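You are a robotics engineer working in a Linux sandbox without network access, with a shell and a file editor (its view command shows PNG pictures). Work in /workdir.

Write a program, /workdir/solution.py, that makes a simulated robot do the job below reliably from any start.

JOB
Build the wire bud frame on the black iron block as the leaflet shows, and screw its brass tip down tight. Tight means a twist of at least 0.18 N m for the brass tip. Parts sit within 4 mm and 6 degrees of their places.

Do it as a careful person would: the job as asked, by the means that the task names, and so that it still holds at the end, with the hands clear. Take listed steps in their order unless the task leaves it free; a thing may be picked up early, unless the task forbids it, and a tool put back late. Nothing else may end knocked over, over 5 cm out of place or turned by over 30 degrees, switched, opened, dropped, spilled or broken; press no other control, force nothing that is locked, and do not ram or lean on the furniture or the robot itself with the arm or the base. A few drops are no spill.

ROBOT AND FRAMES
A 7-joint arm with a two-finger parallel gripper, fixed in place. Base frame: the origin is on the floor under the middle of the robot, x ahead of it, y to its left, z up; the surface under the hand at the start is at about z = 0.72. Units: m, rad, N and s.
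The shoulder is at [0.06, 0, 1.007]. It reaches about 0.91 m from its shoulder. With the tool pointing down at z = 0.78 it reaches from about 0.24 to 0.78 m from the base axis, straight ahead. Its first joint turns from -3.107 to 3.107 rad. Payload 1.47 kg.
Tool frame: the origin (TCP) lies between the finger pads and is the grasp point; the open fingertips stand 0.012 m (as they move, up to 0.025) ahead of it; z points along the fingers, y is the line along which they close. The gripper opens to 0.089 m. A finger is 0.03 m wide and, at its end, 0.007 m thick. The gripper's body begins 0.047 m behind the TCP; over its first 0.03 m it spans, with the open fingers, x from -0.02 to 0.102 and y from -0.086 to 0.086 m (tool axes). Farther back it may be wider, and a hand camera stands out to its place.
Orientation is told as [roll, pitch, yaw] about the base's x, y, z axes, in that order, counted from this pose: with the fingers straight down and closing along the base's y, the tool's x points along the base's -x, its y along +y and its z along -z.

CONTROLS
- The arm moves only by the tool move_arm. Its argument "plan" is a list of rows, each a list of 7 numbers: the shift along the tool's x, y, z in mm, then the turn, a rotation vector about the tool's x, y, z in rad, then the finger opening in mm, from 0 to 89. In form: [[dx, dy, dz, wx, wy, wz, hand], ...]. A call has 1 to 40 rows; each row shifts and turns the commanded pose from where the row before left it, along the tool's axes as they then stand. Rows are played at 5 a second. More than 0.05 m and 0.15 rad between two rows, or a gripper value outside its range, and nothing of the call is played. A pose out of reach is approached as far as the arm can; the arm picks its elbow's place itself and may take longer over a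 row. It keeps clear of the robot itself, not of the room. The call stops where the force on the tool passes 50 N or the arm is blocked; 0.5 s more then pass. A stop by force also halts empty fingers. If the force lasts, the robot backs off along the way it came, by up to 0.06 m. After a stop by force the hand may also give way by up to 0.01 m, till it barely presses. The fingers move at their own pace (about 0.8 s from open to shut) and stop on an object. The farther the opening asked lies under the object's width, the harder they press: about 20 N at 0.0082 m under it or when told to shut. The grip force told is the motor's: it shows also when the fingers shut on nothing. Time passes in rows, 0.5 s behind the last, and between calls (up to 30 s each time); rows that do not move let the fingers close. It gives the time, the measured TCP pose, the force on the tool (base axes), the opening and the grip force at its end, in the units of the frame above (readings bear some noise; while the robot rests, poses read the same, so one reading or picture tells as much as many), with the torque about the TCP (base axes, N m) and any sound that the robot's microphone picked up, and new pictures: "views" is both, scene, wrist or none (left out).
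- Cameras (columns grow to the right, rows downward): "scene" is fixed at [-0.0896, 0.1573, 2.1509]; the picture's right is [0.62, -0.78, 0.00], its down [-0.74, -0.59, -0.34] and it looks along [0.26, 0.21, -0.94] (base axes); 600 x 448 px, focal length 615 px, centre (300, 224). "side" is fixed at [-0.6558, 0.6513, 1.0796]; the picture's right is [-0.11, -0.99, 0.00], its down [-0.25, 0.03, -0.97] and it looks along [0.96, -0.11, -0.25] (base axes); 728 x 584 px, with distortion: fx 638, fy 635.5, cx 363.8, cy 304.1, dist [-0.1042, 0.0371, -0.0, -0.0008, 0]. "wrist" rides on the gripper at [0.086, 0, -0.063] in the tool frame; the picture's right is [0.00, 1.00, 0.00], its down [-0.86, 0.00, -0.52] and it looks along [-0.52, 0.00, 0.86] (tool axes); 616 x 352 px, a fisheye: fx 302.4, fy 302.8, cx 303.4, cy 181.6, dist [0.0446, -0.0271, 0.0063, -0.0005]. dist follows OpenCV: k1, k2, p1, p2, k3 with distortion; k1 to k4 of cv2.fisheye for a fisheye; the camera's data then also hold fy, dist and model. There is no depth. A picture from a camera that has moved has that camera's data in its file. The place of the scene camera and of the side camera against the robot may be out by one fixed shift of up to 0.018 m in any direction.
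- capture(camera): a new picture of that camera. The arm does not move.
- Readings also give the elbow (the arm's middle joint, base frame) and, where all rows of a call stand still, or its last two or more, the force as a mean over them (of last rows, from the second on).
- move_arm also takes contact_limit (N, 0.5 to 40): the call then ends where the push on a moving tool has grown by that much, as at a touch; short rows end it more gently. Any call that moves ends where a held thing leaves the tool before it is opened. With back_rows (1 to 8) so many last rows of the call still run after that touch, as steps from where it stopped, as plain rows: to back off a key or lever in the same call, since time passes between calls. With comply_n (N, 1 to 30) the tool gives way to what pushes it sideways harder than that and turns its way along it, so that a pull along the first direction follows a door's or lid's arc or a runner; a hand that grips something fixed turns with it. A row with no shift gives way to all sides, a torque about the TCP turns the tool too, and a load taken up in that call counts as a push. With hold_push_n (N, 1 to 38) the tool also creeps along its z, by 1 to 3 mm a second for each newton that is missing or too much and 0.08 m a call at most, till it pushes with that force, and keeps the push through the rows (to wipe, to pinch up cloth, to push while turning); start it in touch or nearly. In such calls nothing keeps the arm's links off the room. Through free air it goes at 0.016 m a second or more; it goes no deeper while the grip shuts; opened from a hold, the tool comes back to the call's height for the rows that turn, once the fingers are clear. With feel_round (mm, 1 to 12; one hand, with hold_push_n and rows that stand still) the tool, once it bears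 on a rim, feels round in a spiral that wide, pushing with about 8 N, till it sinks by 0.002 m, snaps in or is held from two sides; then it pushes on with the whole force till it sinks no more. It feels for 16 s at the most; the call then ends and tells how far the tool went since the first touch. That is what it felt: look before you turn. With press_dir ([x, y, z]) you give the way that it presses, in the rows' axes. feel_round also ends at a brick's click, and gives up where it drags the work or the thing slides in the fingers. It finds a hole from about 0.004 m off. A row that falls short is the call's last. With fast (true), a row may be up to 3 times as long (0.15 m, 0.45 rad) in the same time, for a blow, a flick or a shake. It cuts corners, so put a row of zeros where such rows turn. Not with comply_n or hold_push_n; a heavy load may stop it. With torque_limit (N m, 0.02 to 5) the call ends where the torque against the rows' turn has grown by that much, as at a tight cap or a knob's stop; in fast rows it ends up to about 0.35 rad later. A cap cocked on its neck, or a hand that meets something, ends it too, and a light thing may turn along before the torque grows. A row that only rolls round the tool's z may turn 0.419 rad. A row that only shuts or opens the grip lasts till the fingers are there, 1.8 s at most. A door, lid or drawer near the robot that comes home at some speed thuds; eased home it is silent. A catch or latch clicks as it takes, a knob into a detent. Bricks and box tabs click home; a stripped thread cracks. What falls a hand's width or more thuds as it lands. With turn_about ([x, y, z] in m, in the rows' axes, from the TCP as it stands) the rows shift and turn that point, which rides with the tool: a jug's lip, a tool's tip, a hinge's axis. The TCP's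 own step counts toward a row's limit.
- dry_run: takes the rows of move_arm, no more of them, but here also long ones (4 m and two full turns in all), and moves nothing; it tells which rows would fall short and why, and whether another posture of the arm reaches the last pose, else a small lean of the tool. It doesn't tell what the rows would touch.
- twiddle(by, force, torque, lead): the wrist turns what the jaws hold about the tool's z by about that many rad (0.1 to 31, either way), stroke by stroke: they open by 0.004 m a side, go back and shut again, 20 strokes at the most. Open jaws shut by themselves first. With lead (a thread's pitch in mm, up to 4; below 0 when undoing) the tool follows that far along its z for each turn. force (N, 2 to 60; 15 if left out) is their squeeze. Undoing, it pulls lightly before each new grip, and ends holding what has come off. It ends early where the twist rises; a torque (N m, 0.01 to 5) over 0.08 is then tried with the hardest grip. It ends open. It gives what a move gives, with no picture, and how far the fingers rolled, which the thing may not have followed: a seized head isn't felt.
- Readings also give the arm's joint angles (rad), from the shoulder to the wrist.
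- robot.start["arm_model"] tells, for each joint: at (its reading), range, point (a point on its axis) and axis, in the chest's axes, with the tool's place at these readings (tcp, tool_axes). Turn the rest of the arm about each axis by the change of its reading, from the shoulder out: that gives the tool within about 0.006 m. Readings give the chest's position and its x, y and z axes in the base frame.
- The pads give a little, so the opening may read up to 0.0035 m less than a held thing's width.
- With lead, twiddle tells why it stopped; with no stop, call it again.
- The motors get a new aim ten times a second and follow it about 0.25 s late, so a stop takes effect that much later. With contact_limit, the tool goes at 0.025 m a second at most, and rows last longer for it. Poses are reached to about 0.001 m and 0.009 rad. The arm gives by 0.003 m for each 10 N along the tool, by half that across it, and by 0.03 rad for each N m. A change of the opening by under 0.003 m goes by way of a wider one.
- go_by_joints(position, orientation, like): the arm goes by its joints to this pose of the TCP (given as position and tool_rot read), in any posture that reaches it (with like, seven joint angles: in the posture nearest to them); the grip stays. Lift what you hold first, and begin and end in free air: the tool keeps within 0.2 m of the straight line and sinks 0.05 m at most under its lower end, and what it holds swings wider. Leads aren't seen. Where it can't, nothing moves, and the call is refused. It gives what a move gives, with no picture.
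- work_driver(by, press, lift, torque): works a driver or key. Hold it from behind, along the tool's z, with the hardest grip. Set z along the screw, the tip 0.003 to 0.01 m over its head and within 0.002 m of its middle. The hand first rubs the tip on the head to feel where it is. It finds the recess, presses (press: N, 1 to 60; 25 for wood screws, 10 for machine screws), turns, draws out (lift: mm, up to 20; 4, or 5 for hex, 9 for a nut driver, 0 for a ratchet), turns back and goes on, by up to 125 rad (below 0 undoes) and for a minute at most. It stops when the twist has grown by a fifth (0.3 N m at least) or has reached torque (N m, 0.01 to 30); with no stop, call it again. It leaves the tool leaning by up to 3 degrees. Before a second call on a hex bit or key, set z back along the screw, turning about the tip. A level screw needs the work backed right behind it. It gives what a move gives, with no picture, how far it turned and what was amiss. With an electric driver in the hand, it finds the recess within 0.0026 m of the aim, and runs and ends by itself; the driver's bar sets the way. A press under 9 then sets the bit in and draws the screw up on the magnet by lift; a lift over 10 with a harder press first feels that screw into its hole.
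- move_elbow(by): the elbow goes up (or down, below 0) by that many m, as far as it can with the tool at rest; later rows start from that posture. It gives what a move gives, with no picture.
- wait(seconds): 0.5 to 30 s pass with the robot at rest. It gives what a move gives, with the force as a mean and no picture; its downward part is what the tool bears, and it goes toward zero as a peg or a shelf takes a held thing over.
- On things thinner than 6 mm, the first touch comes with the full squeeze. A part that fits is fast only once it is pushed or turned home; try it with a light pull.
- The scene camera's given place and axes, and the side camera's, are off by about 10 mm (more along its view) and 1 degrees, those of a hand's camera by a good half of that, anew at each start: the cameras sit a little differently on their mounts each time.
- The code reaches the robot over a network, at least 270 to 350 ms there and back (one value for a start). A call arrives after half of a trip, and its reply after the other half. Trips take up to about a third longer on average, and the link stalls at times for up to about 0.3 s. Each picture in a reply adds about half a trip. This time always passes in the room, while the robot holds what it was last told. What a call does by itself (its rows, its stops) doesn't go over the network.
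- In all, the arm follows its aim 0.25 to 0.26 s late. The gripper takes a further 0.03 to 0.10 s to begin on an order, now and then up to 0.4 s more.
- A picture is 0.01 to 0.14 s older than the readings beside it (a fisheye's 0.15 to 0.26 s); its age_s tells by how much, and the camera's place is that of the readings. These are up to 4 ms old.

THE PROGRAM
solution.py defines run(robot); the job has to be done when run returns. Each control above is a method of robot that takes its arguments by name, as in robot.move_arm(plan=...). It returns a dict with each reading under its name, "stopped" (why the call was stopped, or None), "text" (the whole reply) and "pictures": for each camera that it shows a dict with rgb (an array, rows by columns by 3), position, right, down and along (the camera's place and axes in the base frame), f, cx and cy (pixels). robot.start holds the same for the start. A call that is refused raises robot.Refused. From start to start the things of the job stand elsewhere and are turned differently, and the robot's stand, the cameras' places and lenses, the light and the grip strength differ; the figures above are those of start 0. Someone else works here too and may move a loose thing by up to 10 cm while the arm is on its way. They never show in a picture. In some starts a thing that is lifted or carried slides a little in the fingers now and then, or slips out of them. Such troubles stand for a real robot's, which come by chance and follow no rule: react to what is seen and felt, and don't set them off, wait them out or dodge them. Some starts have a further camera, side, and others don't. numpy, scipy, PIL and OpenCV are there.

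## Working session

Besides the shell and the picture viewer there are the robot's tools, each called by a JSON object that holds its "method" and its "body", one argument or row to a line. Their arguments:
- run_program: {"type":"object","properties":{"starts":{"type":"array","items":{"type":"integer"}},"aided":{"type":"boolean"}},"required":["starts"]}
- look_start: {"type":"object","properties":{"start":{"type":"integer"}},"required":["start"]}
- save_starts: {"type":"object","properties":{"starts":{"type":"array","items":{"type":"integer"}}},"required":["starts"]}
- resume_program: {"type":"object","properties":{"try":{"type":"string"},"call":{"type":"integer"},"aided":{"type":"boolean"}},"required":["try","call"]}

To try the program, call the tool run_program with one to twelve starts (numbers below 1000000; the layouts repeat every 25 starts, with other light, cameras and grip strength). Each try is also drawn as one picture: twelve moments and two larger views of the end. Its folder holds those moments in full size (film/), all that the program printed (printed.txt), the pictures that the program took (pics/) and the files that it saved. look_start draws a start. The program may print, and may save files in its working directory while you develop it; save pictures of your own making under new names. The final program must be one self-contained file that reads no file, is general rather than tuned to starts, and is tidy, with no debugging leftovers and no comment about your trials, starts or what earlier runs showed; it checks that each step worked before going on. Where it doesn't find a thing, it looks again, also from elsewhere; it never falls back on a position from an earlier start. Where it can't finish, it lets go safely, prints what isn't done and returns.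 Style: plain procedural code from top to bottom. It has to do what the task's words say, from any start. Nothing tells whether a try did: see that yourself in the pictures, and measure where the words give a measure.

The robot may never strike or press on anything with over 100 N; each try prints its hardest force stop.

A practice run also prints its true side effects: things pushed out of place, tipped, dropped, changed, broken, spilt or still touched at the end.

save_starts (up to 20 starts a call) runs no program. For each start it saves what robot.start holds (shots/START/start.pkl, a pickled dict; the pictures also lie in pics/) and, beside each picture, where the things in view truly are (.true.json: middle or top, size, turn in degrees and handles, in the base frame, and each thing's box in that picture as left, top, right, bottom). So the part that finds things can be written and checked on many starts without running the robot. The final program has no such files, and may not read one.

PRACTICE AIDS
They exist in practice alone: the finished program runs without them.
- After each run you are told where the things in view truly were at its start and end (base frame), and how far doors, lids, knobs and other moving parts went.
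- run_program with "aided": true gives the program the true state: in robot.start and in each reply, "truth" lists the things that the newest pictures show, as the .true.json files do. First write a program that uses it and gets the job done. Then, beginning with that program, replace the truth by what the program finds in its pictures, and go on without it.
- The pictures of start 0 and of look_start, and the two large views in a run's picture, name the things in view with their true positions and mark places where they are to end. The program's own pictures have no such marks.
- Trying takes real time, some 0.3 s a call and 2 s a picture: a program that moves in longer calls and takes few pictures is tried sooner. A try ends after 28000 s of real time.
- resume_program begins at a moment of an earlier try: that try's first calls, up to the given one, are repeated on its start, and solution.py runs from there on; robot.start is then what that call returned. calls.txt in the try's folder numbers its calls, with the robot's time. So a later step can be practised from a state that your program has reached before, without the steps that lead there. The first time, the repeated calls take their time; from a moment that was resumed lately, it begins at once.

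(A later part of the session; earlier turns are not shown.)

```bash
cd /workdir && ls -la . src src_v1 dev | head -120 && wc -l src/*.py
```

```text
.:
total 128
drwxr-xr-x 11 agent agent  4096 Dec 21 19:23 .
drwxr-xr-x 22 root  root   4096 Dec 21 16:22 ..
drwxr-xr-x  2 agent agent  4096 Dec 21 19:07 __pycache__
drwxr-xr-x  2 agent agent  4096 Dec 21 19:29 dev
-rw-r--r--  1 agent agent   216 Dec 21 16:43 he4.npy
-rwxr-xr-x  1 agent agent   109 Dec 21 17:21 mk.sh
-rwxr-xr-x  1 agent agent   174 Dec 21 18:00 nt.sh
drwxr-xr-x  2 agent agent  4096 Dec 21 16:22 pics
drwxr-xr-x 64 agent agent  4096 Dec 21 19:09 runs
drwxr-xr-x 42 agent agent  4096 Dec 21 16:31 shots
-rw-r--r--  1 agent agent 67579 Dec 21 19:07 solution.py
drwxr-xr-x  2 agent agent  4096 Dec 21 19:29 src
drwxr-xr-x  2 agent agent  4096 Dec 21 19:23 src_v1
drwxr-xr-x  3 agent agent  4096 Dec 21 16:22 start0
-rw-r--r--  1 agent agent  1236 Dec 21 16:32 tab.py
drwxr-xr-x  2 agent agent  4096 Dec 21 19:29 v

dev:
total 172
drwxr-xr-x  2 agent agent  4096 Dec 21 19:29 .
drwxr-xr-x 11 agent agent  4096 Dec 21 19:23 ..
-rw-r--r--  1 agent agent  6537 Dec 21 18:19 _res.py
-rw-r--r--  1 agent agent  2278 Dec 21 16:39 ba0.py
-rw-r--r--  1 agent agent  5211 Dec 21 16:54 base0.py
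-rw-r--r--  1 agent agent  1993 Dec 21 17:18 cal9.pkl
-rw-r--r--  1 agent agent  1151 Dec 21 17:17 cal9.py
-rw-r--r--  1 agent agent  1916 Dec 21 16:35 camu.py
-rw-r--r--  1 agent agent   531 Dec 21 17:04 d9.py
-rw-r--r--  1 agent agent  1258 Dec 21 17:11 dbg.py
-rw-r--r--  1 agent agent   893 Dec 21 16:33 e1.py
-rw-r--r--  1 agent agent  1082 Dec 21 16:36 e2.py
-rw-r--r--  1 agent agent  1202 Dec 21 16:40 e3.py
-rw-r--r--  1 agent agent  1117 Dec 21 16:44 e4.py
-rw-r--r--  1 agent agent   934 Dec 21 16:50 e5.py
-rw-r--r--  1 agent agent  1313 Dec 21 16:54 e6.py
-rw-r--r--  1 agent agent  2097 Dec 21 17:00 e7.py
-rw-r--r--  1 agent agent  1134 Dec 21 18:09 e8.py
-rw-r--r--  1 agent agent 18006 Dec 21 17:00 known.py
-rw-r--r--  1 agent agent   708 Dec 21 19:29 lib.py
-rw-r--r--  1 agent agent  1569 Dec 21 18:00 mkres.py
-rw-r--r--  1 agent agent   615 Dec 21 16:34 mont.py
-rw-r--r--  1 agent agent  1355 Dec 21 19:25 q1.py
-rw-r--r--  1 agent agent  1258 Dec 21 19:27 q2.py
-rw-r--r--  1 agent agent  3556 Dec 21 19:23 r1.py
-rw-r--r--  1 agent agent  2212 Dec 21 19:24 r2.py
-rw-r--r--  1 agent agent  1209 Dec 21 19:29 r3.py
-rw-r--r--  1 agent agent  2314 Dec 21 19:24 ribgt.pkl
-rw-r--r--  1 agent agent   925 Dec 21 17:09 t1.py
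-rw-r--r--  1 agent agent  1471 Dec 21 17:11 x1.py
-rw-r--r--  1 agent agent   231 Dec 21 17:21 x2.py
-rw-r--r--  1 agent agent  3320 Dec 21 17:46 x3.py
-rw-r--r--  1 agent agent  7160 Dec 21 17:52 x4.py
-rw-r--r--  1 agent agent  1779 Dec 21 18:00 x5.py
-rw-r--r--  1 agent agent    94 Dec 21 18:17 x6.py
-rw-r--r--  1 agent agent  2395 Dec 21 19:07 x7.py

src:
total 116
drwxr-xr-x  2 agent agent  4096 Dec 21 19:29 .
drwxr-xr-x 11 agent agent  4096 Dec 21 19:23 ..
-rw-r--r--  1 agent agent  8268 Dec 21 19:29 a_head.py
-rw-r--r--  1 agent agent  9436 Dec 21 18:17 b_move.py
-rw-r--r--  1 agent agent  3115 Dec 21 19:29 c_cam.py
-rw-r--r--  1 agent agent  3714 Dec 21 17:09 d_block.py
-rw-r--r--  1 agent agent  4454 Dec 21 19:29 e_board.py
-rw-r--r--  1 agent agent  1597 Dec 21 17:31 f_prong.py
-rw-r--r--  1 agent agent 12755 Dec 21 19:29 g_parts.py
-rw-r--r--  1 agent agent  4536 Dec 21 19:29 h_survey.py
-rw-r--r--  1 agent agent  6848 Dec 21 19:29 i_room.py
-rw-r--r--  1 agent agent  9281 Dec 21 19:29 j_grip.py
-rw-r--r--  1 agent agent  6705 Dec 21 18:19 k_steps.py
-rw-r--r--  1 agent agent  5909 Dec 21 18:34 l_ribs.py
-rw-r--r--  1 agent agent   440 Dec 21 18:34 z_run.py

src_v1:
total 96
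drwxr-xr-x  2 agent agent  4096 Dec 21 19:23 .
drwxr-xr-x 11 agent agent  4096 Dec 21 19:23 ..
-rw-r--r--  1 agent agent  4928 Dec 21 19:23 a_head.py
-rw-r--r--  1 agent agent  9436 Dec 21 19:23 b_move.py
-rw-r--r--  1 agent agent  2674 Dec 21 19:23 c_cam.py
-rw-r--r--  1 agent agent  3714 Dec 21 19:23 d_block.py
-rw-r--r--  1 agent agent  3496 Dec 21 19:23 e_board.py
-rw-r--r--  1 agent agent  1597 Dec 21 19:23 f_prong.py
-rw-r--r--  1 agent agent  8394 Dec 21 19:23 g_parts.py
-rw-r--r--  1 agent agent  3477 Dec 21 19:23 h_survey.py
-rw-r--r--  1 agent agent  5909 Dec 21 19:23 i_ribs.py
-rw-r--r--  1 agent agent 13596 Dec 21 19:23 j_grip.py
-rw-r--r--  1 agent agent  6705 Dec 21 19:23 k_steps.py
-rw-r--r--  1 agent agent   440 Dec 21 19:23 z_run.py
  183 src/a_head.py
  227 src/b_move.py
   70 src/c_cam.py
   77 src/d_block.py
   89 src/e_board.py
   27 src/f_prong.py
  229 src/g_parts.py
   96 src/h_survey.py
  129 src/i_room.py
  197 src/j_grip.py
  159 src/k_steps.py
  132 src/l_ribs.py
   17 src/z_run.py
 1632 total
```

```bash
cd /workdir && cat src/a_head.py src/b_*.py src/c_cam.py
```

```text
"""Builds the wire bud frame on the iron block: ribs, band, hoops, crown cup and brass tip.

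Lengths are in metres and angles in radians; finger openings are in millimetres.
"""
from types import SimpleNamespace

import cv2
import numpy as np
from scipy import ndimage
from scipy.optimize import least_squares
from scipy.spatial import cKDTree
from scipy.spatial.transform import Rotation

UP = np.array([0.0, 0.0, 1.0])
MM = 0.001

# The robot.
TOOL_DOWN = np.diag([-1.0, 1.0, -1.0])
SHOULDER = np.array([0.06, 0.0, 1.007])
CAMERA_AT = np.array([0.0862, 0.0, -0.0628])
CAMERA_AXES = np.array([[0.0, -0.856, -0.517], [1.0, 0.0, 0.0], [0.0, -0.517, 0.856]])
FOREARM_RADIUS = 0.055

# The room that each box of the hand should have, from the fingertips to the wrist, and the cost of a collision.
HAND_ROOM = np.array([4, 5, 8, 10, 16, 16, 20]) * MM
BLOCKED = 100.0

# The block, with heights counted from its top. Its rod ends in the threaded stud.
BLOCK_RADIUS, BLOCK_HEIGHT, ROD_HEIGHT = 0.070, 0.030, 0.227
SLOT_MIDDLE, SLOT_DEPTH = 0.043, 0.024

# The two parts boards, left (1) and right (-1): half sizes and places, away from the robot and toward the block.
BOARD_HEIGHT = 0.009
BOARD_HALF = np.array([0.100, 0.190])
HOLDERS = [(-0.020, 0.158), (-0.020, 0.116), (-0.020, 0.074), (-0.020, 0.032)]
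HOLDER_HALF, HOLDER_HEIGHT, RAIL_HEIGHT = (0.026, 0.012), 0.027, 0.020
RAILS = {1: [((-0.020, -0.090), (0.005, 0.052)), ((0.020, -0.090), (0.005, 0.052))],
         -1: [((0.0, -0.030), (0.086, 0.005)), ((0.0, -0.110), (0.086, 0.005))]}
FREE_SPOTS = [(1, 0.055, 0.100), (1, 0.055, 0.020), (1, -0.065, 0.090), (-1, 0.055, 0.100), (-1, 0.055, 0.030),
              (-1, -0.065, 0.090), (-1, 0.0, -0.070)]

# The leaflet leans behind the block: half its width, its depth, its height and its slope.
LEAFLET_HALF, LEAFLET_DEPTH, LEAFLET_HEIGHT, LEAFLET_SLOPE = 0.210, 0.193, 0.265, 2.0

# A rib's wires in millimetres, outward and upward from the middle of its foot's lower edge.
RIB_WIRES = [
    [(15, 24), (18.5, 33), (28.5, 48), (37, 63), (41.5, 76), (42, 94), (38.5, 112), (32, 128), (23, 144), (11.5, 158),
     (-1.5, 174), (-10.5, 186), (-19, 198), (-25.5, 212), (-26.5, 233)],
    [(-15, 24), (-12, 37), (-5, 48.5), (4, 63), (12.5, 78), (14.5, 94), (13, 110), (9, 125), (3.5, 139), (-9, 166),
     (-19, 186), (-25, 200), (-27, 214)],
    [(18, 33), (-5, 48.5), (37, 63), (12.5, 78), (42, 94), (13, 110), (32, 128), (3.5, 139), (12, 157), (-9, 166)],
    [(42, 74.5), (55, 74.5)], [(26, 140.5), (38, 140.5)], [(-10, 186), (3, 186)]]
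RIB_FOOT = np.array([-0.013, 0.0, -0.110])
RIB_GRIP, RIB_PRONG, RIB_HEIGHT = (0.009, 0.169), (0.054, 0.075), 0.234

# Where a fallen rib can be taken by its edges: outward, upward, the slant of the edges and the width there.
RIB_EDGE_GRIPS = [(7, 40, 0.52, 32.5), (14, 52, 0.52, 32.0), (26.8, 100, -0.05, 32.0), (24.5, 114, -0.2, 29.6),
                  (2, 162, -0.5, 20.0)]

# The parts. Heights count from a part's middle, and seat is that middle's height over the block's top.
# The fingers take a part at the height grip, where it is width millimetres thick.
RIB = SimpleNamespace(name="rib", radius=0.117, width=3.0, wire=0.0026)
BAND = SimpleNamespace(name="woven band", radius=0.0905, half=0.0115, seat=0.0635, grip=0.006, width=4.0,
                       wire=0.0032, wires=(-0.010, 0.010), home=(1, 0.0, -0.090))
LARGE_HOOP = SimpleNamespace(name="large hoop", radius=0.0725, half=0.0035, seat=0.121, grip=0.0, width=6.5,
                             wire=0.005, wires=(0.0,), home=(-1, 0.0, -0.070))
SMALL_HOOP = SimpleNamespace(name="small hoop", radius=0.036, half=0.0035, seat=0.166, grip=0.0, width=77.0,
                             wire=0.005, wires=(0.0,), home=(1, 0.0, -0.090))
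CUP = SimpleNamespace(name="crown cup", radius=0.025, half=0.011, seat=0.205, grip=-0.001, width=50.0,
                      profile=np.array([(-11, 25), (4, 25), (11, 21)]) * MM)
TIP = SimpleNamespace(name="brass tip", radius=0.013, half=0.018, seat=0.234, grip=-0.010, width=26.0,
                      profile=np.array([(-18, 13), (-4.5, 13), (0, 11.2), (8, 5.8), (18, 1.3)]) * MM)
RINGS = (BAND, LARGE_HOOP, SMALL_HOOP)
PARTS = (*RINGS, CUP, TIP)

THREAD_PITCH, TWIST = 1.25, 0.27

# Places to look at when a part is sought: from the block, away from the robot and to the left, and the camera's side.
TABLE_SWEEP = [(0.05, -0.3, 0.0), (-0.1, -0.25, 0.0), (-0.03, -0.5, -1.0), (-0.1, -0.05, 2.3), (0.12, -0.15, -1.5),
               (0.0, 0.3, 0.0), (-0.1, 0.15, -2.3), (0.12, 0.15, 1.5), (-0.03, 0.5, 1.0), (0.0, -0.35, 2.0)]

# Offsets in millimetres at which a rib's foot is tried on its slot: along and across it.
SLOT_PROBES = ([(0, 0), (0, 0), (-2.5, 0), (2.5, 0), (-5, 0), (5, 0), (0, 1.5), (0, -1.5), (-7.5, 0), (7.5, 0)]
               + [(along, across) for along in (-2.5, 2.5, -5, 5) for across in (1.5, -1.5)]
               + [(-10, 0), (10, 0), (-12.5, 0), (12.5, 0), (0, 3), (0, -3)])
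WIDE_PROBES = sorted(((along, across) for along in np.arange(-4, 5, 2) for across in np.arange(-6, 7, 1.2)),
                     key=lambda probe: np.hypot(1.5 * probe[0], probe[1]))

# Offsets in millimetres at which a part is tried on the stud: along and across the fingers' closing line.
STUD_PROBES = [(0, 0), (0, 1.4), (0, -1.4), (1.2, 0), (-1.2, 0), (0, 0), (0, 2.8), (0, -2.8),
               (1.2, 1.4), (-1.2, 1.4), (1.2, -1.4), (-1.2, -1.4), (0, 0), (0, 4.2), (0, -4.2), (0, 0)]

S = SimpleNamespace()


class Unfinished(Exception):
    """A step that cannot be completed."""


# ---------------------------------------------------------------- geometry

def turn(vector):
    return Rotation.from_rotvec(vector).as_matrix()


def turn_of(matrix):
    return Rotation.from_matrix(matrix).as_rotvec()


def wrap(angle, period=2 * np.pi):
    return (angle + period / 2) % period - period / 2


def heading(angle):
    """Level unit vectors for one angle or an array of angles."""
    return np.stack([np.cos(angle), np.sin(angle), np.zeros_like(angle)], -1)


def angle_of(vector):
    return float(np.arctan2(vector[1], vector[0]))


def bearing(point):
    """Direction of a point as seen from the shoulder."""
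    return angle_of(point - SHOULDER)


def unit(vector):
    return vector / (np.linalg.norm(vector, axis=-1, keepdims=True) + 1e-12)


def angle_between(one, other):
    return float(np.arccos(np.clip(one @ other, -1, 1)))


def level(vector):
    return np.array([vector[0], vector[1], 0.0])


def at_height(point, z):
    return np.array([point[0], point[1], z])


def upright(yaw):
    """Tool axes with the fingers straight down and the camera on the side that yaw points to."""
    return turn(UP * (yaw + np.pi)) @ TOOL_DOWN



def placed(places, axes, points):
    """Where points that ride with a body come to lie in each of its poses."""
    return places[..., None, :] + points @ np.swapaxes(axes, -1, -2)


def axes_about(axis):
    """Axes whose third is the given one, and whose first is level."""
    first = unit(np.cross(UP, axis)) if abs(axis[2]) < 0.99999 else heading(0.0)
    return np.stack([first, np.cross(axis, first), axis], 1)


def along_wires(wires, step):
    """Evenly spread points on some polylines, and the direction of the line at each."""
    points, directions = [], []
    for wire in wires:
        for start, end in zip(wire, wire[1:]):
            count = max(1, round(np.linalg.norm(end - start) / step))
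            points += [start + (end - start) * (k + 0.5) / count for k in range(count)]
            directions += [unit(end - start)] * count
    return np.array(points), np.array(directions)


def circle(radius, height, count):
    return radius * heading(np.linspace(0, 2 * np.pi, count + 1)) + height * UP


def shape_parts():
    """Gives each part its points in its own axes; those of wire parts come with the wire's direction."""
    wires = [np.insert(np.array(wire) * MM, 1, 0.0, axis=1) + RIB_FOOT for wire in RIB_WIRES]
    RIB.points, RIB.directions = along_wires(wires, 0.007)
    for ring in RINGS:
        ring.points, ring.directions = along_wires([circle(ring.radius, height, 72) for height in ring.wires], 1.0)
    for solid in (CUP, TIP):
        solid.points = np.vstack([circle(radius, height, 16) for height, radius in solid.profile])

# ---------------------------------------------------------------- moving

def reading():
    """The measured place and axes of the tool."""
    axes = Rotation.from_euler("xyz", S.reply["tool_rot"]).as_matrix() @ TOOL_DOWN
    return np.array(S.reply["position"], float), axes


def stretch(place, axes):
    """Distance from the shoulder to the wrist; the arm is straight at 0.649."""
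    arm = place - SHOULDER
    axial = arm @ axes[:, 2]
    return float(np.hypot(np.linalg.norm(arm - axial * axes[:, 2]) - 0.076, axial - 0.247))


def leaned(place, axes, angle):
    """The axes turned so that the fingers point away from the robot."""
    return turn(heading(bearing(place) - np.pi / 2) * angle) @ axes


def within_reach(place, axes, limit=0.63):
    """The axes, leaned no more than the arm needs to get there."""
    for angle in np.arange(0.0, 1.3, 0.02):
        if stretch(place, leaned(place, axes, angle)) < limit:
            break
    return leaned(place, axes, angle)


def lean_and_roll(place, axes):
    """Splits tool axes into a lean from the vertical and the wrist's roll from its middle."""
    pivot = np.cross(-UP, axes[:, 2])
    lean = pivot / max(np.linalg.norm(pivot), 1e-9) * np.arccos(np.clip(-axes[2, 2], -1, 1))
    return lean, wrap(angle_of(turn(-lean) @ axes[:, 0]) - bearing(place))


def line(start, end, step=0.045, swing=0.14):
    """Poses along a straight line, turning the shortest way."""
    rotation = turn_of(start[1].T @ end[1])
    count = max(1, int(np.ceil(max(np.linalg.norm(end[0] - start[0]) / step, np.linalg.norm(rotation) / swing))))
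    return [(start[0] + (end[0] - start[0]) * k / count, start[1] @ turn(rotation * k / count))
            for k in range(1, count + 1)]


def arc(start, end):
    """Poses along a curve round the robot that keeps the wrist's roll within its range."""
    def numbers(pose):
        lean, roll = lean_and_roll(*pose)
        return np.r_[np.linalg.norm(level(pose[0] - SHOULDER)), bearing(pose[0]), pose[0][2], roll, lean]

    def pose_of(x):
        place = at_height(SHOULDER + x[0] * heading(x[1]), x[2])
        return place, within_reach(place, turn(x[4:]) @ upright(x[1] + x[3]), limit)

    limit = max(0.63, stretch(*start), stretch(*end)) + 0.002
    first, last = numbers(start), numbers(end)
    way = np.hypot(max(first[0], last[0]) * (last[1] - first[1]), np.linalg.norm((last - first)[[0, 2]]))
    swing = np.hypot(last[1] + last[3] - first[1] - first[3], np.linalg.norm(last[4:] - first[4:]))
    count = max(1, int(np.ceil(max(way / 0.044, swing / 0.135))))
    poses = [start]
    for k in range(1, count + 1):
        poses += line(poses[-1], end if k == count else pose_of(first + (last - first) * k / count), 0.049, 0.148)
    return poses[1:]


def play(poses, still=0, views="none", **options):
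    """Sends the tool through the poses and keeps track of its commanded pose. True if nothing stopped it."""
    poses = list(poses) + [poses[-1] if poses else S.pose] * still
    while poses:
        batch, poses = poses[:40], poses[40:]
        trail = [S.pose] + batch
        plan = [[*(a[1].T @ (b[0] - a[0]) / MM), *turn_of(a[1].T @ b[1]), S.opening] for a, b in zip(trail, batch)]
        S.reply = S.robot.move_arm(plan=np.array(plan, float).tolist(), views="none" if poses else views, **options)
        S.pose = batch[-1]
        place, axes = reading()
        if S.reply["stopped"]:
            steps = [pose for a, b in zip(trail, batch) for pose in line(a, b, 0.3 * MM, 0.003)]
            S.pose = min(steps, key=lambda pose: np.linalg.norm(pose[0] - place)
                         + 0.1 * np.linalg.norm(turn_of(pose[1].T @ axes)))
        fell_short = "out of reach" in S.reply["text"]
        if fell_short or "now the measured one" in S.reply["text"] or np.linalg.norm(S.pose[0] - place) > 0.008:
            S.pose = (place, axes)
        if fell_short or S.reply["stopped"]:
            return False
    return True


def move(place, axes=None, step=0.045, **options):
    """A straight move of the tool."""
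    return play(line(S.pose, (place, S.pose[1] if axes is None else axes), step), **options)


def fingers(opening, still=2, **options):
    S.opening = opening
    play([], still, **options)


def joint_frames(angles):
    """Tool pose, joint points and joint axes of the arm at these joint angles."""
    model = S.robot.start["arm_model"]
    chest = np.array(S.robot.start["chest position"])
    rotation, shift, points, axes = np.eye(3), np.zeros(3), [], []
    for axis, point, angle, rest in zip(model["axis"], model["point"], angles, model["at"]):
        axis, point = unit(np.array(axis)), chest + point
        points.append(rotation @ point + shift)
        axes.append(rotation @ axis)
        step = turn(axis * (angle - rest))
        shift, rotation = shift + rotation @ (point - step @ point), rotation @ step
    tool = rotation @ (chest + model["tcp"]) + shift, rotation @ np.array(model["tool_axes"]).T
    return tool, np.array(points), np.array(axes)


def plain_posture(place, axes):
    """Joint angles for a pose with the elbow up."""
    angles = np.array([bearing(place), 0, 0, 1.8, 0, 1.2, -lean_and_roll(place, axes)[1]])
    for _ in range(40):
        tool, points, joints = joint_frames(angles)
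        jacobian = np.vstack([np.cross(joints, tool[0] - points).T, 0.3 * joints.T])
        jacobian[:, 2] = 0
        miss = np.r_[place - tool[0], 0.3 * turn_of(axes @ tool[1].T)]
        change = jacobian.T @ np.linalg.solve(jacobian @ jacobian.T + 1e-4 * np.eye(6), miss)
        angles += change / max(1.0, np.abs(change).max() / 0.3)
    return angles


def go_by_joints(place, axes):
    """Goes to a pose high over the table and takes up the plain posture there."""
    angles = Rotation.from_matrix(axes @ TOOL_DOWN).as_euler("xyz")
    try:
        S.reply = S.robot.go_by_joints(position=place.tolist(), orientation=angles.tolist(),
                                       like=plain_posture(place, axes).tolist())
    except S.robot.Refused:
        return play(arc(S.pose, (place, axes)))
    S.pose = reading() if S.reply["stopped"] else (place, axes)
    return not S.reply["stopped"]


def elbow_up():
    """Brings the elbow back over the arm's line, so that the forearm stays high."""
    if abs(S.reply["joint angles"][2]) > 0.35:
        S.reply = S.robot.move_elbow(by=0.3)


def viewpoint(target, distance, yaw, slant=0.3, floor=0.0):
    """A tool pose that shows the target from that distance, with the camera on the yaw side.

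    slant is the angle between the line of sight and the fingers; floor is the lowest height of the tool.
    """
    for angle in np.arange(0.0, 1.3, 0.03):
        axes = leaned(target, upright(yaw), angle)
        sight = axes @ np.array([-np.sin(slant), 0, np.cos(slant)])
        place = target - sight * distance - axes @ CAMERA_AT
        place = place - sight * max(0.0, floor - place[2]) / max(-sight[2], 0.3)
        if stretch(place, axes) < 0.625:
            break
    return place, axes


def look_from(pose):
    """Goes there, comes to rest and takes a picture with the hand's camera."""
    play(arc(S.pose, pose), still=3, views="wrist")
    return wrist_picture()


def holding(point, place, axes, limit=0.632):
    """The tool pose that puts a point of the tool at a place, leaning no more than the reach asks."""
    for angle in np.arange(0.0, 1.0, 0.01):
        leaning = leaned(place, axes, angle)
        if stretch(place - leaning @ point, leaning) < limit:
            break
    return place - leaning @ point, leaning


def carry(point, places, axes, start=None, limit=0.632):
    """Poses that take a point of the tool along straight lines through the places."""
    poses = [start or S.pose]
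    for place in places:
        here = poses[-1][0] + poses[-1][1] @ point
        for waypoint, _ in line((here, axes), (place, axes), 0.04):
            poses += line(poses[-1], holding(point, waypoint, axes, limit), 0.049)
    return poses[1:]


def where(point):
    """Measured place of a point that rides with the tool."""
    place, axes = reading()
    return place + axes @ point


def in_tool(place):
    """A place in the tool's measured axes."""
    origin, axes = reading()
    return axes.T @ (place - origin)


def aim(point, target, loose=None):
    """Brings a point of the tool over the target, as finely as the arm's millimetre steps allow.

    A miss in the direction loose counts for less.
    """
    weights = np.eye(3) if loose is None else np.eye(3) - 0.6 * np.outer(loose, loose)
    steps = patch(np.zeros(3), 0.0, span(MM, MM), span(MM, MM)).reshape(-1, 3)
    for _ in range(4):
        miss = level(target - where(point))
        options = np.round(miss / MM) * MM + steps
        costs = np.linalg.norm((miss - options) @ weights, axis=1)
        if np.linalg.norm(miss @ weights) < max(0.5 * MM, costs.min() + 0.15 * MM):
            break
        if not move(S.pose[0] + options[costs.argmin()], still=1):
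            break


def clear_height():
    """A height of the tool at which the fingers pass over everything."""
    return S.block[2] + 0.268


def rise():
    """Straight up to the clear height."""
    if S.pose[0][2] < clear_height():
        play(carry(np.zeros(3), [at_height(S.pose[0], clear_height())], S.pose[1], limit=0.64))


def gap():
    """The measured opening of the fingers in millimetres."""
    return S.reply["finger_gap"] / MM


# ---------------------------------------------------------------- pictures

def wrist_picture():
    """The newest picture of the hand's camera, tied to the tool's measured place, with the fingers blanked out."""
    place, axes = reading()
    picture = dict(S.reply["pictures"]["wrist"], tool=place)
    smooth = cv2.GaussianBlur(picture["rgb"].astype(np.float32), (0, 0), 0.7)
    red, green, blue, _ = shares(smooth)
    picture["tone"] = np.sqrt(smooth + 10)
    picture["brass"] = ramp(blue / red, 0.55, 0.35) * ramp(green / red, 1.75, 1.35)
    for box in box_points(hand_boxes(np.array([gap()])))[0, :4]:
        for finger in (box[box[:, 1] > 0], box[box[:, 1] < 0]):
            if len(finger):
                outline = cv2.convexHull(project(picture, placed(place, axes, finger)).round().astype(np.int32))
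                cv2.fillConvexPoly(picture["tone"], outline, (np.nan,) * 3)
    return picture


def camera(picture, mount=None):
    """Place and axes of the hand's camera, with the error of its mount taken out."""
    mount = S.mount if mount is None else mount
    axes = Rotation.from_matrix(np.stack([picture["right"], picture["down"], picture["along"]], 1)).as_matrix()
    return picture["tool"] + axes @ (CAMERA_AT @ CAMERA_AXES + mount[:3]), axes @ turn(mount[3:])


def project(picture, points, mount=None):
    """Pixels (column, row) at which the fisheye shows these points."""
    place, axes = camera(picture, mount)
    local = (points - place) @ axes
    radius = np.hypot(local[..., 0], local[..., 1]) + 1e-12
    angle = np.arctan2(radius, local[..., 2])
    bent = angle * (1 + np.polyval([*picture["dist"][::-1], 0], np.minimum(angle, 1.5) ** 2)) / radius
    return np.stack([picture["f"] * local[..., 0] * bent + picture["cx"],
                     picture["fy"] * local[..., 1] * bent + picture["cy"]], -1)


def look_up(picture, pixels, layer):
    """The picture's values at a two-dimensional array of pixels; NaN outside the picture."""
    return cv2.remap(np.asarray(picture[layer], np.float32), pixels.astype(np.float32), None, cv2.INTER_LINEAR,
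                     borderMode=cv2.BORDER_CONSTANT, borderValue=(np.nan,) * 3)


def sample(picture, points, layer="rgb"):
    return look_up(picture, project(picture, points), layer)


def patch(centre, yaw, along, across):
    """A level grid of points, indexed by the offsets along yaw and to the left of it."""
    return centre + along[:, None, None] * heading(yaw) + across[None, :, None] * heading(yaw + np.pi / 2)


def span(half, step):
    count = int(round(half / step))
    return np.arange(-count, count + 1) * step


def shares(colours):
    """Red, green and blue as parts of their sum, and the brightness."""
    total = colours.sum(-1) + 3.0
    return (colours[..., 0] + 1) / total, (colours[..., 1] + 1) / total, (colours[..., 2] + 1) / total, total / 3


def ramp(value, low, high):
    return np.nan_to_num(np.clip((value - low) / (high - low), 0, 1))


def correlate(image, kernel):
    return cv2.filter2D(image.astype(np.float32), -1, kernel.astype(np.float32), borderType=cv2.BORDER_CONSTANT)
```

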